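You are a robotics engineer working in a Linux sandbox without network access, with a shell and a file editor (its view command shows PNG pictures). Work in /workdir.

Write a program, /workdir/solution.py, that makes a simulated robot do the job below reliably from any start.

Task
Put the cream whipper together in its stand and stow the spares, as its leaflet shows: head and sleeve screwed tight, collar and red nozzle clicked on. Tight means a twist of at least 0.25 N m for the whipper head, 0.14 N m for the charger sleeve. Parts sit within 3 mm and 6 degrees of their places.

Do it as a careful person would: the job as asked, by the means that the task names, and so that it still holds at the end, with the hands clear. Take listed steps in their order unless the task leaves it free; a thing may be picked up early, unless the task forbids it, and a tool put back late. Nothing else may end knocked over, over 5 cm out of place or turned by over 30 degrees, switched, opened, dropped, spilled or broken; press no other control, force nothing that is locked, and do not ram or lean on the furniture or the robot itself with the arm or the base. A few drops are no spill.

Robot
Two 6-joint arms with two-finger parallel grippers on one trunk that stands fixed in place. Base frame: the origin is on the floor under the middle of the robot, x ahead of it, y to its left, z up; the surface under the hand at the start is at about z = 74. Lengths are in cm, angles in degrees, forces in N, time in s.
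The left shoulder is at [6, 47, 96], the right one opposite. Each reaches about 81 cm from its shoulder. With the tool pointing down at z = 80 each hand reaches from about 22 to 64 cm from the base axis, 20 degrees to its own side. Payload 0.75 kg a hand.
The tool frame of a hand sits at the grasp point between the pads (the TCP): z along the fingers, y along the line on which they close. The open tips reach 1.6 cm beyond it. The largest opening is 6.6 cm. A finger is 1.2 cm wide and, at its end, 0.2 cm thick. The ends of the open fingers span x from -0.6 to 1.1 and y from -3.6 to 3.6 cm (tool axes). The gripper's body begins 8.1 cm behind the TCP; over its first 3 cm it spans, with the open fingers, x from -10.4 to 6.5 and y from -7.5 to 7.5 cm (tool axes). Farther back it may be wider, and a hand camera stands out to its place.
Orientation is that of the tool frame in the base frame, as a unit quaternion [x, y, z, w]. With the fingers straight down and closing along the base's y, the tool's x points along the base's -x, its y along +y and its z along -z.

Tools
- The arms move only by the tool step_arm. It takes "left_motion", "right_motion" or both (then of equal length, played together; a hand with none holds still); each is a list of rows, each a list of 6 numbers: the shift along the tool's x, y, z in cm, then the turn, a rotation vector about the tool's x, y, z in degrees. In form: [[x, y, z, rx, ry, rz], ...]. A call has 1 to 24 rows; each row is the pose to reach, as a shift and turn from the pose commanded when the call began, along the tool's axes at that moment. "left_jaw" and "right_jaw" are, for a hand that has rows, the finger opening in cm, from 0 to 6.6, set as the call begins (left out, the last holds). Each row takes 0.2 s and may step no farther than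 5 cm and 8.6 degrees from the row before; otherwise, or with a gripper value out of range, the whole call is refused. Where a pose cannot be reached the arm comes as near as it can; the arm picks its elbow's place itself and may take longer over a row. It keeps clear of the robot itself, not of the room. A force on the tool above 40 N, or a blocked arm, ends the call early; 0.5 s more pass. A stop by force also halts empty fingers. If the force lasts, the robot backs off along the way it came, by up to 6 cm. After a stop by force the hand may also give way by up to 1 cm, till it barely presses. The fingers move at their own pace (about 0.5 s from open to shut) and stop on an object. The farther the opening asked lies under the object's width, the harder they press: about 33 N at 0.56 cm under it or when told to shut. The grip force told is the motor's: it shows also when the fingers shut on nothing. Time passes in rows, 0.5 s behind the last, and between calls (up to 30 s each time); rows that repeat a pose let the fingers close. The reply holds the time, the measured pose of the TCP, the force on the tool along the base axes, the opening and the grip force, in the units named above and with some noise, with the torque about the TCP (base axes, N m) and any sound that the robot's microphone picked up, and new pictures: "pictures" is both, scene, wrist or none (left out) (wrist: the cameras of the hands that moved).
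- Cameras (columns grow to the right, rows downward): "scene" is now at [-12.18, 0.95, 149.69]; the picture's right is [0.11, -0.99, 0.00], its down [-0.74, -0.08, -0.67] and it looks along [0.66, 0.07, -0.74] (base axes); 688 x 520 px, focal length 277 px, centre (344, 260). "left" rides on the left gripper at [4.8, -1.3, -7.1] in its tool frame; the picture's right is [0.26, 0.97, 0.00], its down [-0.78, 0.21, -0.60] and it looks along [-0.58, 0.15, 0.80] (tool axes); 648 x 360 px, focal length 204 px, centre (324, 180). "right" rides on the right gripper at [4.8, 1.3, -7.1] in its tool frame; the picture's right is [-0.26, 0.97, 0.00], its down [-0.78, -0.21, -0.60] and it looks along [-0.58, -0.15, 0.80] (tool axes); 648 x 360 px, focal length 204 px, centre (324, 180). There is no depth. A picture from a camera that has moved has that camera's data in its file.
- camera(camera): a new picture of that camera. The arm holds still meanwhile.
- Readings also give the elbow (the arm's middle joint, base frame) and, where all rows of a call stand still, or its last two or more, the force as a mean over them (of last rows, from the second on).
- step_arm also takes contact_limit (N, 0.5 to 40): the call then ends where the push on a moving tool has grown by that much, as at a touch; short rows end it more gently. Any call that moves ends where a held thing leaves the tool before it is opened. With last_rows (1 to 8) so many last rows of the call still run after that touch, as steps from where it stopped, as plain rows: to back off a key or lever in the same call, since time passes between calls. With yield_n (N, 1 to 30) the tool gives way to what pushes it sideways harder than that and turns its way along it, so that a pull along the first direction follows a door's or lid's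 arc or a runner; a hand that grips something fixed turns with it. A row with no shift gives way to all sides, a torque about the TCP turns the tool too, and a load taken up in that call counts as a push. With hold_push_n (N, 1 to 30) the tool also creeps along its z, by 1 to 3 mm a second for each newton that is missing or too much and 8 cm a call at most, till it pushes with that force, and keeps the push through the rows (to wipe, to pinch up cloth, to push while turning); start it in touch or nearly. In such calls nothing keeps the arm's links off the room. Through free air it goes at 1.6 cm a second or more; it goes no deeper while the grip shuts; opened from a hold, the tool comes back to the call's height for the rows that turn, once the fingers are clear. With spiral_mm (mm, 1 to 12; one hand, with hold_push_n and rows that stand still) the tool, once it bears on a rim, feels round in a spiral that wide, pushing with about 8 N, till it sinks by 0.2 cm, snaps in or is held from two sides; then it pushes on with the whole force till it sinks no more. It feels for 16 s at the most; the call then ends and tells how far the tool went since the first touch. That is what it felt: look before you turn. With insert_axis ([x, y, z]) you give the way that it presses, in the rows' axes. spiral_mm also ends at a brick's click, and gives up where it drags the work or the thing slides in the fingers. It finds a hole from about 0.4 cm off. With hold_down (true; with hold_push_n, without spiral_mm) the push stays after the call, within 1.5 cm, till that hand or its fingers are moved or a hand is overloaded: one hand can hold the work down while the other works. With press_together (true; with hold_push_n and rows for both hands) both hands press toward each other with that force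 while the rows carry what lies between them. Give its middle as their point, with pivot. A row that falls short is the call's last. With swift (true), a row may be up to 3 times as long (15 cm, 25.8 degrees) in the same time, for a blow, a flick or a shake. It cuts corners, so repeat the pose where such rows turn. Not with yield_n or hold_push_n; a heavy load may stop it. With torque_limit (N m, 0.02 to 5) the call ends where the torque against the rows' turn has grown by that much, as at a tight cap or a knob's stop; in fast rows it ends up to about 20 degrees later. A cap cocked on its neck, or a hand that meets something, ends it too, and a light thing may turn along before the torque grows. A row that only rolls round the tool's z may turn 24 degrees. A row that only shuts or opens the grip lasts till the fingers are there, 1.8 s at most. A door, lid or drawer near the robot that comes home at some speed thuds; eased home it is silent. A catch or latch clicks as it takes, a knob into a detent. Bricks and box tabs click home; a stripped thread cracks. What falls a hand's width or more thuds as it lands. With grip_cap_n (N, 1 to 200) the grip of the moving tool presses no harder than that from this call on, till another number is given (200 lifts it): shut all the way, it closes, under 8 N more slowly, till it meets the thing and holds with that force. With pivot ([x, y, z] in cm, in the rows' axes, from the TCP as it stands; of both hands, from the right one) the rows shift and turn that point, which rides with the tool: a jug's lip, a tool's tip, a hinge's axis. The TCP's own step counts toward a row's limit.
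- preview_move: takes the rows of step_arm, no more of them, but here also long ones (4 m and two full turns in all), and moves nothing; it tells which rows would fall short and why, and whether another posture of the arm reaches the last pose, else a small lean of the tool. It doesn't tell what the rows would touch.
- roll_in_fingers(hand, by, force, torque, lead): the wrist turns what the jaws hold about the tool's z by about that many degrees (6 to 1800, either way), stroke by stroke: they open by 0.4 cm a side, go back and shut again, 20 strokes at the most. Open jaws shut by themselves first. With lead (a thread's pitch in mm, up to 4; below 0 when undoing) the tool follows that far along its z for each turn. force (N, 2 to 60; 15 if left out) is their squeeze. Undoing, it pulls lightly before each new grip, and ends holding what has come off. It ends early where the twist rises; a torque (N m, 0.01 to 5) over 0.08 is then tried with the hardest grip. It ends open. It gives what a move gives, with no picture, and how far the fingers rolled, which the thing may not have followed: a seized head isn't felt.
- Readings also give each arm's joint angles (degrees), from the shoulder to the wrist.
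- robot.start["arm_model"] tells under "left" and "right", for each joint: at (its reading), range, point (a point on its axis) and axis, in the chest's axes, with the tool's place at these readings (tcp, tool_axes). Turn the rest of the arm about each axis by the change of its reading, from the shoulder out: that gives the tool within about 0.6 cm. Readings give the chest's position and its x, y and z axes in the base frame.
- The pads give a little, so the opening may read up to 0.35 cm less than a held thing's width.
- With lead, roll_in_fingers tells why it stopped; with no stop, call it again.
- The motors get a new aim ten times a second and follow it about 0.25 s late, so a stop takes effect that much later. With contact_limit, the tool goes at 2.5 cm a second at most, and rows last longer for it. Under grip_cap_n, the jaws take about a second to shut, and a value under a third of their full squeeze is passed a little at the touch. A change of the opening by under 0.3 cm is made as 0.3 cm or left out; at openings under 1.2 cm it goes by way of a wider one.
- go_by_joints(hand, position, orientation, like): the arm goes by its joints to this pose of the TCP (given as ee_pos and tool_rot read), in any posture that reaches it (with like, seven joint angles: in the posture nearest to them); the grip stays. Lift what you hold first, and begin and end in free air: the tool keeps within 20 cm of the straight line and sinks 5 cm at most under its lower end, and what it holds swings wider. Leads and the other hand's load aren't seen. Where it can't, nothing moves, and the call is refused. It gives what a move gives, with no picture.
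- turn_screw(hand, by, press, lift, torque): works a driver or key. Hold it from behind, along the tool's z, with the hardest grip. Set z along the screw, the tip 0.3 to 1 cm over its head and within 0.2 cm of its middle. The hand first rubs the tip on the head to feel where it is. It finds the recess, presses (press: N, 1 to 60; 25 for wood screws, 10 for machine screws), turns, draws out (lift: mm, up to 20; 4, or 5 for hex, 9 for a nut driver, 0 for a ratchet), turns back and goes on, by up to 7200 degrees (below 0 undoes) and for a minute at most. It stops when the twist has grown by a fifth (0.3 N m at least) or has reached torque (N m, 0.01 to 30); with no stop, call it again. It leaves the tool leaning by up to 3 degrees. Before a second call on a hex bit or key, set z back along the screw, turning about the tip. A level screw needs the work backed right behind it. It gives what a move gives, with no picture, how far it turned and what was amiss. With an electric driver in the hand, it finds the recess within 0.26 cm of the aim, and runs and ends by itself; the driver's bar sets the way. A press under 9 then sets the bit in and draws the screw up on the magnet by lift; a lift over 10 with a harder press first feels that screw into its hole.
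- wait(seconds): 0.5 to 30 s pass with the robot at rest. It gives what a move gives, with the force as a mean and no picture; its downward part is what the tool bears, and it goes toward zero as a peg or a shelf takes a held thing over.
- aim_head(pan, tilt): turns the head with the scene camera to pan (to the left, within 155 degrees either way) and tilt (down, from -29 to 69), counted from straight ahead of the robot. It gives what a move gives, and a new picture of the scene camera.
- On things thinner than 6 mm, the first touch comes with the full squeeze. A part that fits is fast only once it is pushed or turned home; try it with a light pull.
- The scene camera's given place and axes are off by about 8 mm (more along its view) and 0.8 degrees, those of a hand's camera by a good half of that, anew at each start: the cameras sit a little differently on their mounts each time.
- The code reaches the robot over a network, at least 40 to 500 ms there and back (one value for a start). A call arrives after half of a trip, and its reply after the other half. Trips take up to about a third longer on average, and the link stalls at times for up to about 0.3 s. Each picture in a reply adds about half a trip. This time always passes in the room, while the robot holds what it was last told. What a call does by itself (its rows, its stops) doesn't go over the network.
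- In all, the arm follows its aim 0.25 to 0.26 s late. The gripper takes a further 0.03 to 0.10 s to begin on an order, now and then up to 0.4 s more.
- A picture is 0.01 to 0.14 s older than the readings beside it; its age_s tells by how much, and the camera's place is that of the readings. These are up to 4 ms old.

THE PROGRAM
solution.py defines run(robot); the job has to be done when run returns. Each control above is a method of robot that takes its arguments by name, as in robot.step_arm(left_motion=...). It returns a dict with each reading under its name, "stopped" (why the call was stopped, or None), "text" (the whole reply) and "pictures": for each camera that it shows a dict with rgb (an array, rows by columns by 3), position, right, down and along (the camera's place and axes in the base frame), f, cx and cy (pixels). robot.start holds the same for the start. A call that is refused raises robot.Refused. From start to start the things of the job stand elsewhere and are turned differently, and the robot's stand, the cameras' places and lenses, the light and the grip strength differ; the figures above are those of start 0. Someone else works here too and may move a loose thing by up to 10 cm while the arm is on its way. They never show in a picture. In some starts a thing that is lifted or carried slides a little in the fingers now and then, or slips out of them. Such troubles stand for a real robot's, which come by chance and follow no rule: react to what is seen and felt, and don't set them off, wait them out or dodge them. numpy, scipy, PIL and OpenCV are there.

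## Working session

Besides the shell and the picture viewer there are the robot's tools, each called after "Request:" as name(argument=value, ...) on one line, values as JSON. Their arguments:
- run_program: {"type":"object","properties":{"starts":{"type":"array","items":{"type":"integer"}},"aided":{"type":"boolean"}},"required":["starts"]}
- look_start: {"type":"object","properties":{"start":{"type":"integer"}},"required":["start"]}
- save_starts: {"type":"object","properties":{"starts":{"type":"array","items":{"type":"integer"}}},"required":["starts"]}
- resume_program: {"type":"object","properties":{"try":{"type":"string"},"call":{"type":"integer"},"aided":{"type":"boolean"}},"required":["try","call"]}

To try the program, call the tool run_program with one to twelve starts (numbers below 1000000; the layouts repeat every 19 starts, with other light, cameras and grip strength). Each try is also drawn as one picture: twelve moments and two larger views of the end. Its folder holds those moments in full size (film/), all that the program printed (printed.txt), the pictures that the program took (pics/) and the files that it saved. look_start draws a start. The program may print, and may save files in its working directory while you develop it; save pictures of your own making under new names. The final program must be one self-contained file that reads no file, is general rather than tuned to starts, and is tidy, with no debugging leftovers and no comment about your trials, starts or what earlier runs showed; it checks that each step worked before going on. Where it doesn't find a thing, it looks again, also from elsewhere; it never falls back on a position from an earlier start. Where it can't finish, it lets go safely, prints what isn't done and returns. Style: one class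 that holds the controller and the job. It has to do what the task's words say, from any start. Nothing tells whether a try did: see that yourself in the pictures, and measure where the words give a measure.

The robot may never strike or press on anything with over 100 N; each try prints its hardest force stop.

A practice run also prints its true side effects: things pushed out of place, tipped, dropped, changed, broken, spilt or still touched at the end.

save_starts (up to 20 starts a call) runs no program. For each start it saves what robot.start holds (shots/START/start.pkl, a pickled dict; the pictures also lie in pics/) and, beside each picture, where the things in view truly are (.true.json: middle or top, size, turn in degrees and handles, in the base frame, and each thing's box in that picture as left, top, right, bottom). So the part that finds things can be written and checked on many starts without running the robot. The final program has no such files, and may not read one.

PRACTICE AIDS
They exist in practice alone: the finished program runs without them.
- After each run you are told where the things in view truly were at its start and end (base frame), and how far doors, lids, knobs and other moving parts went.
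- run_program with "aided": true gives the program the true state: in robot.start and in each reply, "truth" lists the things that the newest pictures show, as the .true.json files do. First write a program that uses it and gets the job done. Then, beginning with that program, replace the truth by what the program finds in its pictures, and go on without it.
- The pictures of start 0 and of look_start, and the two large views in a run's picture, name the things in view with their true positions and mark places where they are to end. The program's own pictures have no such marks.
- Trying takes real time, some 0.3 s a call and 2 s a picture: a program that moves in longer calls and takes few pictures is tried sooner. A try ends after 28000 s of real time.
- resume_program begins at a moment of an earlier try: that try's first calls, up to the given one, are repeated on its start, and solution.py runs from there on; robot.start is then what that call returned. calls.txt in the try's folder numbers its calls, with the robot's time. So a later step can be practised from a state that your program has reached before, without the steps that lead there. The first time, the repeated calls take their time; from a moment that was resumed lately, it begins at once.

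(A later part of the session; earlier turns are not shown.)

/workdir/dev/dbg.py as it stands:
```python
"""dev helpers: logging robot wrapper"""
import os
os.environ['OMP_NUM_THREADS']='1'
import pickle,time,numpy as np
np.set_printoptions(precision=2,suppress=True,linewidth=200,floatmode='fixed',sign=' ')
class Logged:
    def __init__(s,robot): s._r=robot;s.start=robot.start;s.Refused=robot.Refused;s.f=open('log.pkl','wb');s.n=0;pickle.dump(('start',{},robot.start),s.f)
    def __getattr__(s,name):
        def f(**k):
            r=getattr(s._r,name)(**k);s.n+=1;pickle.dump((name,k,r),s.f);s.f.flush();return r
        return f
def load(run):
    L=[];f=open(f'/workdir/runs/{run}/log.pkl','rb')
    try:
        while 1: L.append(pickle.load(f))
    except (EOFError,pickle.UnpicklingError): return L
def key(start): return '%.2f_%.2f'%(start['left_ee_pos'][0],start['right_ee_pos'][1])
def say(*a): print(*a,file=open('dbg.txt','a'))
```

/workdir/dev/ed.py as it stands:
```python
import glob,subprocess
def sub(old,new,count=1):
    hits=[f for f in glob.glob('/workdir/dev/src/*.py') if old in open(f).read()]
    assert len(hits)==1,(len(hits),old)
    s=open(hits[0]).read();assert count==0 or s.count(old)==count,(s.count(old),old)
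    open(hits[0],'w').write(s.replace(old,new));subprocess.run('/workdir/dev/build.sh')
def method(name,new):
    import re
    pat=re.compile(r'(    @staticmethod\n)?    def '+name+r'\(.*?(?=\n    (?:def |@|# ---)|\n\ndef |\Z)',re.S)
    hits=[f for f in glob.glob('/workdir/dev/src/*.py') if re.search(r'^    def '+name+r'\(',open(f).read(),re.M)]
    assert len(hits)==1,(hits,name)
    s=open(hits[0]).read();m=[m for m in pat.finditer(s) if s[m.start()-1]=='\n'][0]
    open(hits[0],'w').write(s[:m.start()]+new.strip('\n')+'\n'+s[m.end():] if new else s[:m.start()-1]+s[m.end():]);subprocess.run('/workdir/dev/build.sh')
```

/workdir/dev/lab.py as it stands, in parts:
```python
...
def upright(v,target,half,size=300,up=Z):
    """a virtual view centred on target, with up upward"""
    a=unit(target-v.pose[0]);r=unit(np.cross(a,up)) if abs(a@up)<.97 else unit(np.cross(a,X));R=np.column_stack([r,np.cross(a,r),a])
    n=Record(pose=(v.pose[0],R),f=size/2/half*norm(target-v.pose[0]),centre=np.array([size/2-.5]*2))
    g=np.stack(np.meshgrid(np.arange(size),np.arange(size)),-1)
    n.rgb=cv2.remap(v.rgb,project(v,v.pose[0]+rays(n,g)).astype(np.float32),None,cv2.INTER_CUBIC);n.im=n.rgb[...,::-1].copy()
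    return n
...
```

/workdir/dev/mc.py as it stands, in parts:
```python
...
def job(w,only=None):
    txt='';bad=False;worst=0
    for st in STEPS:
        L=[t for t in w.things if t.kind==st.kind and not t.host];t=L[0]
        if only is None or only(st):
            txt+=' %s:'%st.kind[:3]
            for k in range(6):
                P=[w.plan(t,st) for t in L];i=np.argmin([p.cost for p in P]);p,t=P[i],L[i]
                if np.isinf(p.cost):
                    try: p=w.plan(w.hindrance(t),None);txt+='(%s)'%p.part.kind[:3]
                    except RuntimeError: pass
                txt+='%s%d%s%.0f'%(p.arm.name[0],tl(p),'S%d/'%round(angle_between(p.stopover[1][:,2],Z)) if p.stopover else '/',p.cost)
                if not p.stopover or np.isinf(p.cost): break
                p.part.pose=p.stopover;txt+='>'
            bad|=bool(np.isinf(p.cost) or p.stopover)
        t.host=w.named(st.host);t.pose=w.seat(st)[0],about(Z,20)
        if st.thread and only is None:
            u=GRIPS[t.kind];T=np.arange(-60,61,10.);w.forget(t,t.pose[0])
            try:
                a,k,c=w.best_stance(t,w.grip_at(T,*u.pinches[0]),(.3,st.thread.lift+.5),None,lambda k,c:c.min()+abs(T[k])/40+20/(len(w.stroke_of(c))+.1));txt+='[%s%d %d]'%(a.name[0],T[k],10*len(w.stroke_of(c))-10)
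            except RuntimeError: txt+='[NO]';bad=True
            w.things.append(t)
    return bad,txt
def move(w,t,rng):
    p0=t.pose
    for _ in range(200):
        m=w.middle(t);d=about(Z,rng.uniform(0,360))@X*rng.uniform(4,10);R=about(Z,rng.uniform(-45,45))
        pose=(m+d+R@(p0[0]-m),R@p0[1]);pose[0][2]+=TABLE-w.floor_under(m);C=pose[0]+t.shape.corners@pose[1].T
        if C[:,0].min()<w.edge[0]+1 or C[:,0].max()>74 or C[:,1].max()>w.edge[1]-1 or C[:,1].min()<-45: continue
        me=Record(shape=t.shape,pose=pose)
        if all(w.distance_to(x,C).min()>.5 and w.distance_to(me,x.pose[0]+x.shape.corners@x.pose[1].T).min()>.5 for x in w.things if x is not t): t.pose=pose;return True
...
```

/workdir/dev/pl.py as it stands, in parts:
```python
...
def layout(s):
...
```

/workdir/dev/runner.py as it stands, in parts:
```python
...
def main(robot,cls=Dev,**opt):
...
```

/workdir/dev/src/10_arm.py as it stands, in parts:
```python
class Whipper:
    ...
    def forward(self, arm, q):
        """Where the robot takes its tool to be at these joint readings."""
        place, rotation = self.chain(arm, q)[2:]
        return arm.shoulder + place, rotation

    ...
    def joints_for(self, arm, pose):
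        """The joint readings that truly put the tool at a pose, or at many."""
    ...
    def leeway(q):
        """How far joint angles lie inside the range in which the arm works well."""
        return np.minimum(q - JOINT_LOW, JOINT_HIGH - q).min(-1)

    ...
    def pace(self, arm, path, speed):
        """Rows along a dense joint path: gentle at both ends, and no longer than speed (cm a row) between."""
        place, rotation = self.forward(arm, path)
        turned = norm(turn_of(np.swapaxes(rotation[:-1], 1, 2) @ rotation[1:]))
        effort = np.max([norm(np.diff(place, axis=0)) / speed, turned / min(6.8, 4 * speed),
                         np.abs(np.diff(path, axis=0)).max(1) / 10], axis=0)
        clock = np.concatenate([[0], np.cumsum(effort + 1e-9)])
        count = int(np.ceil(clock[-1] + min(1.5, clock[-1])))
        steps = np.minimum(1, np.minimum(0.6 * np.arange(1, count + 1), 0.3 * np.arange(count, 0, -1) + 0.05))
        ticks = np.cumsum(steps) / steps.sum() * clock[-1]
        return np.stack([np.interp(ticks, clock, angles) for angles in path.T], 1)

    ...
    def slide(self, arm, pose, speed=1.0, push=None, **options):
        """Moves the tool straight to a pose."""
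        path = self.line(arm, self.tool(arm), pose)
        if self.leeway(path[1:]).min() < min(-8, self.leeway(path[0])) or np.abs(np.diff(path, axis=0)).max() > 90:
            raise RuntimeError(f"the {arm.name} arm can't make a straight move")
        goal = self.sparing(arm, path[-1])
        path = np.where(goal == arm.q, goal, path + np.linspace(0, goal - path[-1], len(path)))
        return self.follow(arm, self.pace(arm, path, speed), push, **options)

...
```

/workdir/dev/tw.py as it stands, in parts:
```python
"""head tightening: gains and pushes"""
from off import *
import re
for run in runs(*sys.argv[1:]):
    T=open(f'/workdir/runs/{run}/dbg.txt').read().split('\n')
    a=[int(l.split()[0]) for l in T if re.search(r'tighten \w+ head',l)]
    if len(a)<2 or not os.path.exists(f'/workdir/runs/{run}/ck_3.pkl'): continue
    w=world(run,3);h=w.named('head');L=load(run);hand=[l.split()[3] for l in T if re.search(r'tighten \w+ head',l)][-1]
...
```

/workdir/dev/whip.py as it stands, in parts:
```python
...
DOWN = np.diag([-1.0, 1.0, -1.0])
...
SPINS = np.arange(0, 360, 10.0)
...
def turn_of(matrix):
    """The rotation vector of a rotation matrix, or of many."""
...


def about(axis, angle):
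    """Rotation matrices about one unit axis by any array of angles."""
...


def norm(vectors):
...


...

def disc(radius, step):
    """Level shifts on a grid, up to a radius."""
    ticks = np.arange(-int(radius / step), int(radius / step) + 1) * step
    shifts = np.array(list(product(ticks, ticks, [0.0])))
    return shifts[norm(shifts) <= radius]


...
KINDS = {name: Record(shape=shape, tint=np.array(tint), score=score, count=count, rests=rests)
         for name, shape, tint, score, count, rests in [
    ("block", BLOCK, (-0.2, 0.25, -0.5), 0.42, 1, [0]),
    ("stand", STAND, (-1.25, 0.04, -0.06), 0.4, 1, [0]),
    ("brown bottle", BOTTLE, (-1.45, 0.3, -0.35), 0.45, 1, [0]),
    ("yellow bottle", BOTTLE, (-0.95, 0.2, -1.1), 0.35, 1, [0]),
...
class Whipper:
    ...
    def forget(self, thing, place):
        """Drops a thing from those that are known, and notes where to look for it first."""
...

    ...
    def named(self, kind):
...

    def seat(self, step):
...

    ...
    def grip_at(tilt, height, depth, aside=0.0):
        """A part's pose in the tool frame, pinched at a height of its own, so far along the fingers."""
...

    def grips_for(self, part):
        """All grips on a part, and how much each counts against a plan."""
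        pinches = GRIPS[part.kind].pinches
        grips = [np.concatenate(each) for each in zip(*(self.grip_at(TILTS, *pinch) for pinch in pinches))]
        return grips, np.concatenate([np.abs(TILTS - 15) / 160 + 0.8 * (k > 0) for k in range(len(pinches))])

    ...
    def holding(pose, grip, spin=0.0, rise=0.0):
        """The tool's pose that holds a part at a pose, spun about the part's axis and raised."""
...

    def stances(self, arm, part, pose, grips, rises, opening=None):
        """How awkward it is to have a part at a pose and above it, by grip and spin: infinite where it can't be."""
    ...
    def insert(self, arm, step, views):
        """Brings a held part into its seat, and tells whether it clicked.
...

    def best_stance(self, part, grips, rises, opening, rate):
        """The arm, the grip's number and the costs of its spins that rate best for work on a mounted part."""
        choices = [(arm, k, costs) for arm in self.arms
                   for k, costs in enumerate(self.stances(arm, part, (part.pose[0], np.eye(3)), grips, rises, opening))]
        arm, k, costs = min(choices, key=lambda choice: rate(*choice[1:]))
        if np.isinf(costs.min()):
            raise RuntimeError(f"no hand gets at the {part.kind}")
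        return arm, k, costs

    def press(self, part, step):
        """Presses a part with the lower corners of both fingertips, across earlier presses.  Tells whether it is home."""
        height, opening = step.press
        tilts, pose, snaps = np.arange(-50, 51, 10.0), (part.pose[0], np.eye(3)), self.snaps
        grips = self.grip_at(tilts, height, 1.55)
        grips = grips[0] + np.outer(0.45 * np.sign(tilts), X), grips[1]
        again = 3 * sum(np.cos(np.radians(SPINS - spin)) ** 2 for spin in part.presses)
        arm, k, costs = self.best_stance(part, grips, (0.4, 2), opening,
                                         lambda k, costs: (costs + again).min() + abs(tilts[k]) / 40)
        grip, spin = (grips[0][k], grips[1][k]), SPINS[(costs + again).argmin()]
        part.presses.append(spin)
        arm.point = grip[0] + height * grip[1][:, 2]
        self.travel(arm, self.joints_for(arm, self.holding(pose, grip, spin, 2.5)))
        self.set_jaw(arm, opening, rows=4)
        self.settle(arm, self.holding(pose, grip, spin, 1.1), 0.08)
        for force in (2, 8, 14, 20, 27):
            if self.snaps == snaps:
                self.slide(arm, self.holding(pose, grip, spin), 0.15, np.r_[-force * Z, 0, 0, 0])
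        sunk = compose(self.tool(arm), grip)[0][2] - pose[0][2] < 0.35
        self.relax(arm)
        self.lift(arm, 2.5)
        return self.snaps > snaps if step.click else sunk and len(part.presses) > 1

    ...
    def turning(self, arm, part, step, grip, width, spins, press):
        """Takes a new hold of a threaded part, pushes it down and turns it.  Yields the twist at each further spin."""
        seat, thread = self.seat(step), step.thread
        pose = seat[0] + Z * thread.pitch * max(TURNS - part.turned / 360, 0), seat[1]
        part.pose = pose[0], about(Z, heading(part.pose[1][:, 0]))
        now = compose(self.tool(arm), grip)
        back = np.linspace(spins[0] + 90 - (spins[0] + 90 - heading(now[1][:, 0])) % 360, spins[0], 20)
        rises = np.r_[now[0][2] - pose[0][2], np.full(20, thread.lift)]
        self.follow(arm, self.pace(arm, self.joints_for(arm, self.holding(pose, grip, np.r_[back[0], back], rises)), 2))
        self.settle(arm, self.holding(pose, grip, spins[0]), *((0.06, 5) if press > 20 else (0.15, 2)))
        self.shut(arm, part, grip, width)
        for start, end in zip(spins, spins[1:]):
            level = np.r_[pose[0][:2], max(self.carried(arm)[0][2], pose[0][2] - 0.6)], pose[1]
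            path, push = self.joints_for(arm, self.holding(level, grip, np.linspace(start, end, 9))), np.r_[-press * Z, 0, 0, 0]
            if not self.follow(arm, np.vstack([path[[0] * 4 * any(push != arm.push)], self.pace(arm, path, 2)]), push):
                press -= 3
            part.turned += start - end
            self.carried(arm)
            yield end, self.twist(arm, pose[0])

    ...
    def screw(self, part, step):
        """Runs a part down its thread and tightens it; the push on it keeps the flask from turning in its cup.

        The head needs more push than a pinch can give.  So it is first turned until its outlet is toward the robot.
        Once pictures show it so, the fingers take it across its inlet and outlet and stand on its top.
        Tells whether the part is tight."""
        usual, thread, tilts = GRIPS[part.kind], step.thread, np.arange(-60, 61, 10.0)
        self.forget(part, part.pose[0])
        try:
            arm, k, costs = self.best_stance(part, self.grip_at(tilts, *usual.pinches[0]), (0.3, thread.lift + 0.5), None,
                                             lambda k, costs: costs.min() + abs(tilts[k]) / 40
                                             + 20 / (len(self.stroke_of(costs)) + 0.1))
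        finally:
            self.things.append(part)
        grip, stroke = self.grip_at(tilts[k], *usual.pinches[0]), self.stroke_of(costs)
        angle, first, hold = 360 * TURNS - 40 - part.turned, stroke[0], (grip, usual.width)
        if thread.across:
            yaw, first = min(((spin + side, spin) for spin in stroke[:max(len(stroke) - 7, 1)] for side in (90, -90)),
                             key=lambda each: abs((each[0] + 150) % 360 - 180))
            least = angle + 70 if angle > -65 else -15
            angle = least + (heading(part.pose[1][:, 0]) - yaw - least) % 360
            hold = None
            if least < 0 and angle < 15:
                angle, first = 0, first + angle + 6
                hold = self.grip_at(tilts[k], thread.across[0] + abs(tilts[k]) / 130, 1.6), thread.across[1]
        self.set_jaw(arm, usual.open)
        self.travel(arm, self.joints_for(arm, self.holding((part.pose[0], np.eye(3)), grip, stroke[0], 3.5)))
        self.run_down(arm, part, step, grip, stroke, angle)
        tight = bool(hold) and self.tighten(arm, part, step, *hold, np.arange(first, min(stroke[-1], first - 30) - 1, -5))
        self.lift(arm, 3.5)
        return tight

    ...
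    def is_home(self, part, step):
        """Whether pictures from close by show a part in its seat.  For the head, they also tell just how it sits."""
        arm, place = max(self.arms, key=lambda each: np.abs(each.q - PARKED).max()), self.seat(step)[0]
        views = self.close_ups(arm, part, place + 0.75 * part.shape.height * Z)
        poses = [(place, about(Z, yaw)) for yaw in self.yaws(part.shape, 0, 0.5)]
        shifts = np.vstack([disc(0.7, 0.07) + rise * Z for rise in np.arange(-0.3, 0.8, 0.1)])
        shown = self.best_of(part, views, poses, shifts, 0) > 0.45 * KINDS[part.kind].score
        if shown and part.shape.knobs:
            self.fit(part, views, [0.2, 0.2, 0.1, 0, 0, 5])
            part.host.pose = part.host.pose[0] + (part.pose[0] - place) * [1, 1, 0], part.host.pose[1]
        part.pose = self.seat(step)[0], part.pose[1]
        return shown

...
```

```bash
cd /workdir && cat > /tmp/e.py <<'E'
from ed import *
sub('''        if self.leeway(path[1:]).min() < min(-8, self.leeway(path[0])) or np.abs(np.diff(path, axis=0)).max() > 90:
''','''        if self.leeway(path[1:]).min() < min(-8, self.leeway(path[0])):
''')
sub('''        place, rotation = self.forward(arm, path)
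        turned = norm(turn_of(np.swapaxes(rotation[:-1], 1, 2) @ rotation[1:]))
        effort = np.max([norm(np.diff(place, axis=0)) / speed, turned / min(6.8, 4 * speed),
                         np.abs(np.diff(path, axis=0)).max(1) / 10], axis=0)
''','''        (place, rotation), bends = self.forward(arm, path), np.abs(np.diff(path, axis=0)).max(1)
        if bends.max() > 90:
            raise RuntimeError(f"the {arm.name} wrist would have to flip over")
        turned = norm(turn_of(np.swapaxes(rotation[:-1], 1, 2) @ rotation[1:]))
        effort = np.max([norm(np.diff(place, axis=0)) / speed, turned / min(6.8, 4 * speed), bends / 10], axis=0)
''')
method('best_stance','''
    def best_stance(self, part, grips, rises, opening, rate):
        """The arm, the grip and the costs of its spins that rate best for work on a mounted part."""
        choices = [(arm, grip, costs) for arm in self.arms
                   for *grip, costs in zip(*grips, self.stances(arm, part, upright(part.pose[0]), grips, rises, opening))]
        arm, grip, costs = min(choices, key=lambda choice: rate(*choice) + abs(self.tilt_of(choice[1])) / 40)
        if np.isinf(costs.min()):
            raise RuntimeError(f"no hand gets at the {part.kind}")
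        return arm, grip, costs
''')
sub('''    def grips_for(self, part):''','''    @staticmethod
    def tilt_of(grip):
        return turn_of(grip[1] @ DOWN)[1]

    def grips_for(self, part):''')
sub('''def disc(radius, step):''','''def upright(place, yaw=0.0):
    return place, about(Z, yaw)


def disc(radius, step):''')
sub('''        arm, k, costs = self.best_stance(part, grips, (0.4, 2), opening,
                                         lambda k, costs: (costs + again).min() + abs(tilts[k]) / 40)
        grip, spin = (grips[0][k], grips[1][k]), SPINS[(costs + again).argmin()]
''','''        arm, grip, costs = self.best_stance(part, grips, (0.4, 2), opening, lambda *choice: (choice[2] + again).min())
        spin = SPINS[(costs + again).argmin()]
''')
method('stroke_of','''
    def stroke_of(self, part, arm, grip, costs):
        """The longest run of fairly easy spins, clockwise, through which the wrist turns smoothly."""
        q = self.joints_for(arm, self.holding(upright(part.pose[0]), grip, SPINS))
        easy = np.tile((costs < costs.min() + 2) & (np.abs(q - np.roll(q, 1, 0)).max(1) < 19), 2)
        lengths = [np.append(easy[first:first + 17], False).argmin() for first in range(len(costs))]
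        return 10.0 * (np.argmax(lengths) + np.arange(max(lengths)))[::-1]
''')
sub('''            arm, k, costs = self.best_stance(part, self.grip_at(tilts, *usual.pinches[0]), (0.3, thread.lift + 0.5), None,
                                             lambda k, costs: costs.min() + abs(tilts[k]) / 40
                                             + 20 / (len(self.stroke_of(costs)) + 0.1))
        finally:
            self.things.append(part)
        grip, stroke = self.grip_at(tilts[k], *usual.pinches[0]), self.stroke_of(costs)
''','''            arm, grip, costs = self.best_stance(
                part, self.grip_at(tilts, *usual.pinches[0]), (0.3, thread.lift + 0.5), None,
                lambda *choice: choice[2].min() + 20 / (len(self.stroke_of(part, *choice)) + 0.1))
        finally:
            self.things.append(part)
        stroke = self.stroke_of(part, arm, grip, costs)
''')
sub('''                angle, first = 0, first + angle + 6
                hold = self.grip_at(tilts[k], thread.across[0] + abs(tilts[k]) / 130, 1.6), thread.across[1]''',
'''                angle, first, tilt = 0, first + angle + 6, self.tilt_of(grip)
                hold = self.grip_at(tilt, thread.across[0] + abs(tilt) / 130, 1.6), thread.across[1]''')
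sub('(part.pose[0], np.eye(3))','upright(part.pose[0])',0)
sub('spins[0] + 90 - (spins[0] + 90 - heading','spins[0] + 150 - (spins[0] + 150 - heading')
sub('''                press -= 3
''','''                press -= 3
            elif 25 < press < 40 and self.reply[arm.name + "_force"][2] < 27:
                press += 2
''')
sub('shifts, 0) > 0.45 * KINDS[part.kind].score','shifts, 0) > 0.55 * KINDS[part.kind].score')
E
./py /tmp/e.py; grep -n "upright" dev/lab.py dev/off.py dev/dbg.py | head; cat dev/pl.py | head -30; cat dev/mc.py
```

```text
dev/lab.py:42:def upright(v,target,half,size=300,up=Z):
dev/off.py:3:from lab import upright,dots,label
dev/off.py:20:    n=upright(v,w.middle(t) if c is None else c,half or t.shape.bound*1.3,size);n.im=gam(n.im,g)
from det import *
def layout(s):
    w,V,T=survey(s,False)
    for a in w.arms: a.q=PARKED
    w.things+=[Record(kind=k,pose=p,host=None,shape=KINDS[k].shape if k in KINDS else LEAFLET) for k,p in pickle.load(open(f'/workdir/dev/cal/things_{s}.pkl','rb'))[1:]]
    for t in true_things(T):
        k=[k for k in KINDS if k.startswith(t.kind+' n') or k==t.kind][0]
        if not any(x.kind==k and norm(w.middle(x)-w.middle(t))<2.5 for x in w.things):
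            if k!='charger': w.things=[x for x in w.things if x.kind!=k]
            t.kind=k;t.host=None;w.things.append(t)
    b=w.named('brown bottle').pose[0];w.edge=b[0]-18,b[1]+77.5;G=(GROUND[::10,::5]*[1,1,0]+TABLE*Z).reshape(-1,3)
    w.inland=G[(G[:,0]>max(28,w.edge[0]+5.2))&(G[:,1]<w.edge[1]-5.2)&(G[:,0]<b[0]+8)&(G[:,1]>-45)]
    return w
"""planning after a random move of one thing"""
from pl import *
def tl(p): return round(turn_of(p.grip[1]@DOWN)[1])
def job(w,only=None):
    txt='';bad=False;worst=0
    for st in STEPS:
        L=[t for t in w.things if t.kind==st.kind and not t.host];t=L[0]
        if only is None or only(st):
            txt+=' %s:'%st.kind[:3]
            for k in range(6):
                P=[w.plan(t,st) for t in L];i=np.argmin([p.cost for p in P]);p,t=P[i],L[i]
                if np.isinf(p.cost):
                    try: p=w.plan(w.hindrance(t),None);txt+='(%s)'%p.part.kind[:3]
                    except RuntimeError: pass
                txt+='%s%d%s%.0f'%(p.arm.name[0],tl(p),'S%d/'%round(angle_between(p.stopover[1][:,2],Z)) if p.stopover else '/',p.cost)
                if not p.stopover or np.isinf(p.cost): break
                p.part.pose=p.stopover;txt+='>'
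            bad|=bool(np.isinf(p.cost) or p.stopover)
        t.host=w.named(st.host);t.pose=w.seat(st)[0],about(Z,20)
        if st.thread and only is None:
            u=GRIPS[t.kind];T=np.arange(-60,61,10.);w.forget(t,t.pose[0])
            try:
                a,k,c=w.best_stance(t,w.grip_at(T,*u.pinches[0]),(.3,st.thread.lift+.5),None,lambda k,c:c.min()+abs(T[k])/40+20/(len(w.stroke_of(c))+.1));txt+='[%s%d %d]'%(a.name[0],T[k],10*len(w.stroke_of(c))-10)
            except RuntimeError: txt+='[NO]';bad=True
            w.things.append(t)
    return bad,txt
def move(w,t,rng):
    p0=t.pose
    for _ in range(200):
        m=w.middle(t);d=about(Z,rng.uniform(0,360))@X*rng.uniform(4,10);R=about(Z,rng.uniform(-45,45))
        pose=(m+d+R@(p0[0]-m),R@p0[1]);pose[0][2]+=TABLE-w.floor_under(m);C=pose[0]+t.shape.corners@pose[1].T
        if C[:,0].min()<w.edge[0]+1 or C[:,0].max()>74 or C[:,1].max()>w.edge[1]-1 or C[:,1].min()<-45: continue
        me=Record(shape=t.shape,pose=pose)
        if all(w.distance_to(x,C).min()>.5 and w.distance_to(me,x.pose[0]+x.shape.corners@x.pose[1].T).min()>.5 for x in w.things if x is not t): t.pose=pose;return True
if __name__=='__main__':
    kinds=sys.argv[1].split(',');rng=np.random.default_rng(int(sys.argv[2]));n=nb=0
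    for s in range(19,38):
        w=layout(s);S=[(t,t.pose) for t in w.things]
        for kind in kinds:
            w.things=[t for t,p in S]
            for t,p in S: t.pose=p;t.host=None
            c=[t for t in w.things if t.kind.startswith(kind) and 'bottle' not in t.kind];t=c[rng.integers(len(c))]
            if not move(w,t,rng): continue
            where=w.middle(t)[:2];yaw=heading(t.pose[1][:,0]);state=[(x.kind,x.pose) for x in w.things]
            bad,txt=job(w,None if kind=='stand' else lambda st:st.kind==t.kind);n+=1;nb+=bad
            if bad: pickle.dump(state,open(f'/tmp/mc_{sys.argv[2]}_{s}_{kind}.pkl','wb'))
            print('BAD' if bad else 'ok',s,kind,where,round(yaw),txt,flush=True)
    print(nb,'of',n)
```

```bash
cd /workdir && sed -i 's/a,k,c=w.best_stance(t,w.grip_at(T,\*u.pinches\[0\]),(.3,st.thread.lift+.5),None,lambda k,c:c.min()+abs(T\[k\])\/40+20\/(len(w.stroke_of(c))+.1));txt+=.*$/a,g,c=w.best_stance(t,w.grip_at(T,*u.pinches[0]),(.3,st.thread.lift+.5),None,lambda *c:c[2].min()+20\/(len(w.stroke_of(t,*c))+.1));txt+="[%s%d %d]"%(a.name[0],w.tilt_of(g),10*len(w.stroke_of(t,a,g,c))-10)/' dev/mc.py && cat > /tmp/t.py <<'E'
from mc import *
rng=np.random.default_rng(1)
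for s in range(19,38):
    w=layout(s);S=[(t,t.pose) for t in w.things];txt=''
    for rep in range(3):
        w.things=[t for t,p in S]
        for t,p in S: t.pose=p;t.host=None
        if rep and not move(w,w.named('stand'),rng): continue
        for st in STEPS[:8]:
            t=[t for t in w.things if t.kind==st.kind and not t.host][0]
            t.host=w.named(st.host);t.pose=w.seat(st)[0],about(Z,20)
            if st.number==0: txt+=' | %.0f,%.0f '%tuple(t.pose[0][:2])
            if st.thread:
                u=GRIPS[t.kind];T=np.arange(-60,61,10.);w.forget(t,t.pose[0])
                try:
                    a,g,c=w.best_stance(t,w.grip_at(T,*u.pinches[0]),(.3,st.thread.lift+.5),None,lambda *c:c[2].min()+20/(len(w.stroke_of(t,*c))+.1));k=w.stroke_of(t,a,g,c)
                    q=w.joints_for(a,w.holding((t.pose[0],np.eye(3)),g,k))
                    txt+='[%s%.0f %d j5 %.0f c%.1f]'%(a.name[0],w.tilt_of(g),10*len(k)-10,q[:,4].min(),c.min())
                except RuntimeError: txt+='[NO]'
                w.things.append(t)
    print(s,txt,flush=True)
E
./py /tmp/t.py
```

```text
19  | 45,22 [l0 160 j5 64 c0.9][l0 160 j5 77 c0.7] | 47,29 [l0 160 j5 60 c0.9][l0 160 j5 73 c0.7] | 41,25 [l0 160 j5 56 c0.9][l0 160 j5 69 c0.7]
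20  | 50,8 [l20 150 j5 52 c0.9][l30 130 j5 46 c0.7] | 52,14 [l10 160 j5 64 c1.0][l20 150 j5 59 c0.7] | 48,-0 [l30 100 j5 40 c1.0][l30 90 j5 52 c1.2]
21  | 48,9 [l10 160 j5 67 c1.0][l20 140 j5 62 c0.7] | 46,3 [l20 140 j5 52 c1.0][l30 130 j5 46 c0.7] | 46,2 [l20 130 j5 54 c1.0][l30 110 j5 48 c0.7]
22  | 41,9 [l0 160 j5 74 c0.9][l0 160 j5 86 c0.8] | 47,7 [l10 160 j5 66 c1.0][l20 150 j5 61 c0.7] | 47,4 [l20 150 j5 53 c1.0][l30 130 j5 48 c0.7]
23  | 52,-0 [r30 80 j5 50 c1.5][l40 70 j5 42 c1.1] | 44,-1 [r20 140 j5 54 c1.0][r30 120 j5 49 c0.7] | 51,-5 [r30 130 j5 40 c1.0][r30 90 j5 53 c0.8]
24  | 52,13 [l10 160 j5 68 c1.1][l20 130 j5 63 c0.7] | 47,8 [l10 160 j5 64 c1.0][l20 160 j5 59 c0.7] | 49,9 [l10 160 j5 67 c1.2][l20 140 j5 61 c0.7]
25  | 43,12 [l0 160 j5 69 c0.9][l0 160 j5 82 c0.7] | 45,4 [l20 160 j5 47 c0.9][l20 140 j5 59 c0.7] | 37,7 [l0 160 j5 68 c0.9][l0 160 j5 80 c0.7]
26  | 50,5 [l20 130 j5 56 c1.0][l30 100 j5 50 c0.7] | 45,2 [l20 160 j5 51 c1.0][l30 130 j5 45 c0.7] | 48,11 [l10 160 j5 61 c0.9][l20 160 j5 57 c0.7]
27  | 50,16 [l0 160 j5 76 c1.0][l10 160 j5 73 c0.7] | 51,21 [l0 160 j5 71 c0.9][l10 160 j5 68 c0.7] | 51,11 [l10 160 j5 65 c1.1][l20 140 j5 60 c0.7]
28  | 43,-2 [r20 160 j5 52 c0.9][r30 130 j5 47 c0.7] | 40,-5 [r0 160 j5 77 c1.1][r10 160 j5 74 c0.9] | 40,-6 [r0 160 j5 75 c1.0][r10 160 j5 72 c0.7]
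29  | 49,22 [l0 160 j5 67 c0.9][l0 160 j5 80 c0.7] | 42,25 [l0 160 j5 56 c0.9][l0 160 j5 69 c0.7] | 49,17 [l0 160 j5 69 c0.9][l10 160 j5 66 c0.7]
30  | 52,21 [l0 160 j5 73 c0.9][l10 160 j5 70 c0.7] | 50,28 [l0 160 j5 64 c0.9][l0 160 j5 77 c0.7] | 50,26 [l0 160 j5 66 c0.9][l0 160 j5 78 c0.7]
31  | 51,18 [l0 160 j5 75 c1.0][l10 160 j5 73 c0.7] | 51,10 [l20 160 j5 48 c0.9][l20 140 j5 60 c0.7] | 49,14 [l0 160 j5 75 c1.1][l10 160 j5 72 c0.7]
32  | 52,9 [l20 140 j5 57 c1.0][l30 120 j5 51 c0.7] | 49,6 [l20 150 j5 55 c1.0][l30 120 j5 49 c0.7] | 50,4 [l30 130 j5 40 c0.9][l30 100 j5 52 c0.7]
33  | 46,15 [l0 160 j5 74 c0.9][l10 160 j5 72 c0.7] | 49,5 [l20 130 j5 54 c1.0][l30 120 j5 48 c0.7] | 43,18 [l0 160 j5 65 c0.9][l0 160 j5 77 c0.7]
34  | 53,9 [l20 120 j5 54 c1.0][l30 110 j5 48 c0.7] | 51,2 [l30 100 j5 40 c1.0][l30 80 j5 52 c1.2] | 50,-1 [r30 100 j5 43 c1.0][r30 60 j5 57 c1.7]
35  | 51,8 [l20 140 j5 54 c1.0][l30 120 j5 48 c0.7] | 51,14 [l10 160 j5 62 c1.0][l20 160 j5 58 c0.7] | 50,7 [l20 140 j5 52 c1.0][l30 120 j5 46 c0.7]
36  | 48,22 [l0 160 j5 68 c0.9][l0 160 j5 81 c0.7] | 50,27 [l0 160 j5 66 c0.9][l0 160 j5 78 c0.7] | 51,28 [l0 160 j5 66 c0.9][l0 160 j5 79 c0.7]
37  | 49,19 [l0 160 j5 73 c0.9][l10 160 j5 71 c0.7] | 41,23 [l0 160 j5 59 c0.9][l0 160 j5 72 c0.7] | 46,20 [l0 160 j5 67 c0.9][l0 160 j5 79 c0.7]
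```

```bash
cd /workdir && cat > solution.py <<'E'
import sys;sys.path.insert(0,'/workdir/dev')
from runner import *
def run(robot): main(robot,drop={78:{8:.5},68:{4:.4},70:{6:.3},73:{4:.9}})
E
```

```text
(no output)
```

Request:
run_program(starts=[61,78,68,70,73,80], aided=true)

```text
start 61: the program ran to its end; ended at 2006 s after 935 calls; force stops 0; side effects: none; picture: runs/040_start61/film.png
truly, at the start (base frame, cm): whipper stand middle [49.2, 5.5, 76.3], turned 109.0 degrees; whipper flask middle [55.5, 36.2, 79.7], turned -87.0 degrees; neck seal middle [43.1, 23.5, 74.5], turned 8.0 degrees; valve pin middle [52.7, -21.6, 74.8], turned 139.0 degrees; white nozzle middle [31.1, -24.1, 75.1], turned -63.0 degrees; blue nozzle middle [53.4, 30.2, 75.1], turned 75.0 degrees; cream charger middle [53.0, -10.6, 77.2], turned 77.0 degrees; cream charger middle [34.9, -11.9, 77.2], turned -142.0 degrees; cream charger middle [48.0, -24.0, 77.2], turned -151.0 degrees; cream charger middle [60.4, -26.5, 77.2], turned 73.0 degrees; whipper head middle [33.0, 34.1, 76.6], turned -132.0 degrees; valve collar middle [55.7, 23.7, 75.0], turned -146.0 degrees; red nozzle middle [48.5, 22.6, 74.8], turned -167.0 degrees; charger sleeve middle [33.3, 11.5, 75.5], turned -112.0 degrees; charger block middle [44.0, -17.0, 76.0], turned -90.0 degrees; cacao liqueur bottle middle [44.0, -31.0, 82.0], turned -90.0 degrees
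truly, at the end (base frame, cm): whipper stand middle [49.2, 5.5, 76.3], turned 109.0 degrees; whipper flask middle [51.3, -0.5, 81.1], turned -123.0 degrees; white nozzle middle [50.8, 8.8, 76.5], turned 128.0 degrees; blue nozzle middle [49.2, 13.5, 76.5], turned 56.0 degrees; cream charger middle [46.4, 5.6, 78.6], turned 18.0 degrees; cream charger middle [45.1, 9.5, 78.6], turned -107.0 degrees; cream charger middle [43.8, 13.2, 78.6], turned 147.0 degrees; whipper head middle [51.9, 0.1, 88.2], turned -45.0 degrees; valve collar middle [50.1, 0.7, 89.6], turned -73.0 degrees; red nozzle middle [50.1, 0.7, 91.4], turned 137.0 degrees; charger sleeve middle [52.3, -1.6, 92.4], turned 143.0 degrees; brass jigger middle [34.0, -39.5, 77.7], turned -90.0 degrees; blue curacao bottle middle [44.0, -39.5, 82.0], turned -90.0 degrees; cacao liqueur bottle middle [44.0, -31.0, 82.0], turned -90.0 degrees; dust cover middle [33.0, -69.5, 77.0], turned -90.0 degrees; banana liqueur bottle middle [53.0, -39.5, 82.0], turned -90.0 degrees

start 78: the program ran to its end; ended at 2348 s after 1004 calls; force stops 0; side effects: none; picture: runs/040_start78/film.png
truly, at the start (base frame, cm): whipper stand middle [47.6, 2.1, 76.3], turned -91.0 degrees; whipper flask middle [43.6, 18.4, 79.7], turned 176.0 degrees; neck seal middle [31.8, 11.8, 74.5], turned 49.0 degrees; valve pin middle [37.5, -16.5, 74.8], turned -154.0 degrees; white nozzle middle [44.1, -33.9, 75.1], turned 94.0 degrees; blue nozzle middle [45.5, -17.3, 75.1], turned -20.0 degrees; cream charger middle [34.4, -9.9, 77.2], turned 20.0 degrees; cream charger middle [30.0, -15.6, 77.2], turned 41.0 degrees; cream charger middle [29.0, -2.6, 77.2], turned 144.0 degrees; cream charger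 middle [37.2, -33.0, 77.2], turned 159.0 degrees; whipper head middle [52.5, 29.5, 76.6], turned 139.0 degrees; valve collar middle [44.1, 29.4, 75.0], turned -165.0 degrees; red nozzle middle [25.8, 24.2, 74.8], turned -109.0 degrees; charger sleeve middle [36.9, -1.7, 75.5], turned 160.0 degrees; whipper leaflet middle [64.8, 1.1, 87.3], turned -90.0 degrees; charger block middle [39.0, -27.0, 76.0], turned -90.0 degrees
truly, at the end (base frame, cm): whipper stand middle [47.6, 2.1, 76.3], turned -91.0 degrees; whipper flask middle [47.5, 8.7, 81.1], turned 87.0 degrees; white nozzle middle [62.1, -27.0, 74.8], turned -18.0 degrees; blue nozzle middle [44.9, -0.4, 76.5], turned 164.0 degrees; cream charger middle [34.4, -9.9, 77.2], turned 20.0 degrees; cream charger middle [30.0, -15.6, 77.2], turned 41.0 degrees; cream charger middle [37.2, -33.0, 77.2], turned 159.0 degrees; whipper head middle [47.2, 9.5, 88.2], turned 24.0 degrees; valve collar middle [45.9, 7.9, 89.6], turned -163.0 degrees; red nozzle middle [45.9, 8.0, 91.4], turned -174.0 degrees; charger sleeve middle [48.8, 9.3, 92.4], turned -159.0 degrees; blue curacao bottle middle [39.0, -49.5, 82.0], turned -90.0 degrees; cacao liqueur bottle middle [39.0, -41.0, 82.0], turned -90.0 degrees; brass jigger middle [29.0, -49.5, 77.7], turned -90.0 degrees; banana liqueur bottle middle [48.0, -49.5, 82.0], turned -90.0 degrees; white rum bottle middle [48.0, -41.0, 82.0], turned -90.0 degrees
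Trouble: the head isn't where it was.
Trouble: dev drop.
Stopping, because the blue nozzle is nowhere to be seen. Not done: blue nozzle on stand, charger on stand, charger on stand, charger on stand.

start 68: the program ran to its end; ended at 2210 s after 932 calls; force stops 0; side effects: none; picture: runs/040_start68/film.png
truly, at the start (base frame, cm): whipper stand middle [52.2, 14.7, 76.3], turned -89.0 degrees; whipper flask middle [39.7, 9.7, 79.7], turned -128.0 degrees; neck seal middle [34.7, 25.4, 74.5], turned 36.0 degrees; white nozzle middle [32.8, 5.5, 75.1], turned 143.0 degrees; blue nozzle middle [43.4, 29.1, 75.1], turned -43.0 degrees; cream charger middle [62.1, -23.7, 77.2], turned 127.0 degrees; cream charger middle [58.2, -14.2, 77.2], turned 83.0 degrees; cream charger middle [52.3, -6.0, 77.2], turned 32.0 degrees; cream charger middle [54.1, -18.1, 77.2], turned -91.0 degrees; whipper head middle [33.7, 39.2, 76.6], turned 97.0 degrees; valve collar middle [43.6, 46.5, 75.0], turned -88.0 degrees; red nozzle middle [39.9, 18.7, 74.8], turned 158.0 degrees; charger sleeve middle [39.3, 0.5, 75.5], turned -150.0 degrees; charger block middle [44.0, -12.0, 76.0], turned -90.0 degrees; cacao liqueur bottle middle [44.0, -26.0, 82.0], turned -90.0 degrees; white rum bottle middle [53.0, -26.0, 82.0], turned -90.0 degrees
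truly, at the end (base frame, cm): whipper stand middle [52.2, 14.7, 76.3], turned -89.0 degrees; whipper flask middle [52.0, 21.2, 81.1], turned 20.0 degrees; white nozzle middle [32.8, 5.5, 75.1], turned 143.0 degrees; blue nozzle middle [43.4, 29.1, 75.1], turned -43.0 degrees; cream charger middle [62.1, -23.7, 77.2], turned 127.0 degrees; cream charger middle [58.2, -14.2, 77.2], turned 83.0 degrees; cream charger middle [52.3, -6.0, 77.2], turned 32.0 degrees; cream charger middle [54.1, -18.1, 77.2], turned -91.0 degrees; whipper head middle [51.7, 22.0, 88.2], turned 16.0 degrees; valve collar middle [42.6, 52.5, 74.9], turned 76.0 degrees; red nozzle middle [41.6, 22.5, 74.8], turned 151.0 degrees; charger sleeve middle [39.3, 0.5, 75.5], turned -150.0 degrees; brass jigger middle [34.0, -34.5, 77.7], turned -90.0 degrees; blue curacao bottle middle [44.0, -34.5, 82.0], turned -90.0 degrees; dust cover middle [33.0, -64.5, 77.0], turned -90.0 degrees; cacao liqueur bottle middle [44.0, -26.0, 82.0], turned -90.0 degrees
Trouble: the flask isn't where it was.
Trouble: dev drop.
Trouble: the collar isn't where it was.
Stopping, because the collar is nowhere to be seen. Not done: collar on head, red nozzle on head, charger on head, sleeve on head, white nozzle on stand, blue nozzle on stand, charger on stand, charger on stand, charger on stand.

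start 70: the program ran to its end; ended at 2432 s after 986 calls; force stops 0; side effects: none; picture: runs/040_start70/film.png
truly, at the start (base frame, cm): whipper stand middle [51.6, 3.1, 76.3], turned -86.0 degrees; whipper flask middle [31.6, 26.3, 79.7], turned 15.0 degrees; neck seal middle [39.8, 19.6, 74.5], turned -98.0 degrees; valve pin middle [49.2, -30.2, 74.8], turned -54.0 degrees; white nozzle middle [40.9, -5.6, 75.1], turned -119.0 degrees; blue nozzle middle [34.7, 37.8, 75.1], turned -94.0 degrees; cream charger middle [42.1, 0.2, 77.2], turned -70.0 degrees; cream charger middle [28.3, -9.0, 77.2], turned 119.0 degrees; cream charger middle [32.5, -1.7, 77.2], turned -114.0 degrees; cream charger middle [44.8, -29.3, 77.2], turned 36.0 degrees; whipper head middle [50.7, 22.2, 76.6], turned 9.0 degrees; valve collar middle [39.2, 34.5, 75.0], turned -128.0 degrees; red nozzle middle [40.4, 9.9, 74.8], turned -94.0 degrees; charger sleeve middle [56.6, -15.3, 75.5], turned -23.0 degrees; cacao liqueur bottle middle [44.0, -36.0, 82.0], turned -90.0 degrees; charger block middle [44.0, -22.0, 76.0], turned -90.0 degrees
truly, at the end (base frame, cm): whipper stand middle [51.6, 3.1, 76.3], turned -86.0 degrees; whipper flask middle [51.2, 9.5, 81.1], turned -67.0 degrees; valve pin middle [41.5, -3.9, 74.6], turned 54.0 degrees; white nozzle middle [49.2, 0.5, 76.5], turned 162.0 degrees; blue nozzle middle [49.5, -4.5, 76.5], turned 166.0 degrees; cream charger middle [54.3, 2.3, 78.6], turned 48.0 degrees; cream charger middle [54.8, -5.7, 78.6], turned 31.0 degrees; cream charger middle [54.5, -1.7, 78.6], turned 157.0 degrees; whipper head middle [50.7, 10.3, 88.2], turned 34.0 degrees; valve collar middle [49.8, 8.5, 89.6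], turned -171.0 degrees; red nozzle middle [49.8, 8.6, 91.4], turned 159.0 degrees; charger sleeve middle [52.4, 10.3, 92.4], turned -172.0 degrees; brass jigger middle [34.0, -44.5, 77.7], turned -90.0 degrees; blue curacao bottle middle [44.0, -44.5, 82.0], turned -90.0 degrees; cacao liqueur bottle middle [44.0, -36.0, 82.0], turned -90.0 degrees; banana liqueur bottle middle [53.0, -44.5, 82.0], turned -90.0 degrees
Trouble: the collar doesn't go into its place.
Trouble: dev drop.

start 73: the program ran to its end; ended at 1800 s after 842 calls; force stops 0; side effects: none; picture: runs/040_start73/film.png
truly, at the start (base frame, cm): whipper stand middle [50.8, 1.6, 76.3], turned -92.0 degrees; whipper flask middle [40.2, 20.2, 79.7], turned 108.0 degrees; neck seal middle [58.2, 36.8, 74.5], turned -37.0 degrees; valve pin middle [38.2, 1.8, 74.8], turned -161.0 degrees; white nozzle middle [29.8, -19.5, 75.1], turned 109.0 degrees; blue nozzle middle [40.3, 7.7, 75.1], turned -125.0 degrees; cream charger middle [29.5, -3.6, 77.2], turned -118.0 degrees; cream charger middle [52.3, -28.3, 77.2], turned 6.0 degrees; cream charger middle [51.6, -14.8, 77.2], turned 176.0 degrees; cream charger middle [34.5, 5.7, 77.2], turned 113.0 degrees; whipper head middle [40.3, 30.9, 76.6], turned -95.0 degrees; valve collar middle [32.7, 23.2, 75.0], turned -164.0 degrees; red nozzle middle [30.6, 27.4, 74.8], turned 83.0 degrees; charger sleeve middle [32.0, 11.5, 75.5], turned -21.0 degrees; charger block middle [44.0, -22.0, 76.0], turned -90.0 degrees; cacao liqueur bottle middle [44.0, -36.0, 82.0], turned -90.0 degrees
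truly, at the end (base frame, cm): whipper stand middle [50.8, 1.5, 76.3], turned -92.0 degrees; whipper flask middle [50.9, 8.1, 81.1], turned -121.0 degrees; white nozzle middle [48.0, -0.9, 76.5], turned -99.0 degrees; blue nozzle middle [47.9, -5.8, 76.5], turned -175.0 degrees; cream charger middle [53.3, 0.4, 78.6], turned -179.0 degrees; cream charger middle [53.1, -7.5, 78.6], turned 127.0 degrees; cream charger middle [53.2, -3.5, 78.6], turned -133.0 degrees; whipper head middle [50.6, 8.9, 88.2], turned 24.0 degrees; valve collar middle [49.3, 7.4, 89.6], turned 37.0 degrees; red nozzle middle [49.3, 7.4, 91.4], turned 156.0 degrees; charger sleeve middle [52.2, 8.7, 92.4], turned -43.0 degrees; brass jigger middle [34.0, -44.5, 77.7], turned -90.0 degrees; blue curacao bottle middle [44.0, -44.5, 82.0], turned -90.0 degrees; cacao liqueur bottle middle [44.0, -36.0, 82.0], turned -90.0 degrees; banana liqueur bottle middle [53.0, -44.5, 82.0], turned -90.0 degrees; white rum bottle middle [53.0, -36.0, 82.0], turned -90.0 degrees
Trouble: dev drop.
Trouble: the sleeve isn't where it was.

start 80: the program ran to its end; ended at 2027 s after 908 calls; force stops 0; side effects: none; picture: runs/040_start80/film.png
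truly, at the start (base frame, cm): whipper stand middle [49.2, 5.5, 76.3], turned 109.0 degrees; whipper flask middle [55.6, 36.1, 79.7], turned -87.0 degrees; neck seal middle [43.1, 23.5, 74.5], turned 8.0 degrees; valve pin middle [52.7, -21.6, 74.8], turned 139.0 degrees; white nozzle middle [31.1, -24.1, 75.1], turned -63.0 degrees; blue nozzle middle [53.4, 30.1, 75.1], turned 75.0 degrees; cream charger middle [53.0, -10.6, 77.2], turned 77.0 degrees; cream charger middle [34.8, -11.9, 77.2], turned -142.0 degrees; cream charger middle [48.0, -24.0, 77.2], turned -151.0 degrees; cream charger middle [60.4, -26.6, 77.2], turned 73.0 degrees; whipper head middle [33.0, 34.0, 76.6], turned -132.0 degrees; valve collar middle [55.7, 23.6, 75.0], turned -146.0 degrees; red nozzle middle [48.5, 22.6, 74.8], turned -167.0 degrees; charger sleeve middle [33.3, 11.5, 75.5], turned -112.0 degrees; cacao liqueur bottle middle [44.0, -31.0, 82.0], turned -90.0 degrees; charger block middle [44.0, -17.0, 76.0], turned -90.0 degrees
truly, at the end (base frame, cm): whipper stand middle [49.2, 5.5, 76.3], turned 109.0 degrees; whipper flask middle [51.3, -0.7, 81.1], turned -103.0 degrees; white nozzle middle [50.8, 8.8, 76.5], turned 127.0 degrees; blue nozzle middle [49.2, 13.5, 76.5], turned 55.0 degrees; cream charger middle [46.4, 5.7, 78.6], turned 17.0 degrees; cream charger middle [45.1, 9.4, 78.6], turned -111.0 degrees; cream charger middle [43.8, 13.2, 78.6], turned 144.0 degrees; whipper head middle [51.7, 0.1, 88.2], turned -24.0 degrees; valve collar middle [49.7, 0.0, 89.6], turned 147.0 degrees; red nozzle middle [49.7, 0.0, 91.4], turned 144.0 degrees; charger sleeve middle [52.7, -1.3, 92.4], turned 163.0 degrees; brass jigger middle [34.0, -39.5, 77.7],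 turned -90.0 degrees; blue curacao bottle middle [44.0, -39.5, 82.0], turned -90.0 degrees; cacao liqueur bottle middle [44.0, -31.0, 82.0], turned -90.0 degrees; dust cover middle [33.0, -69.5, 77.0], turned -90.0 degrees; banana liqueur bottle middle [53.0, -39.5, 82.0], turned -90.0 degrees
```

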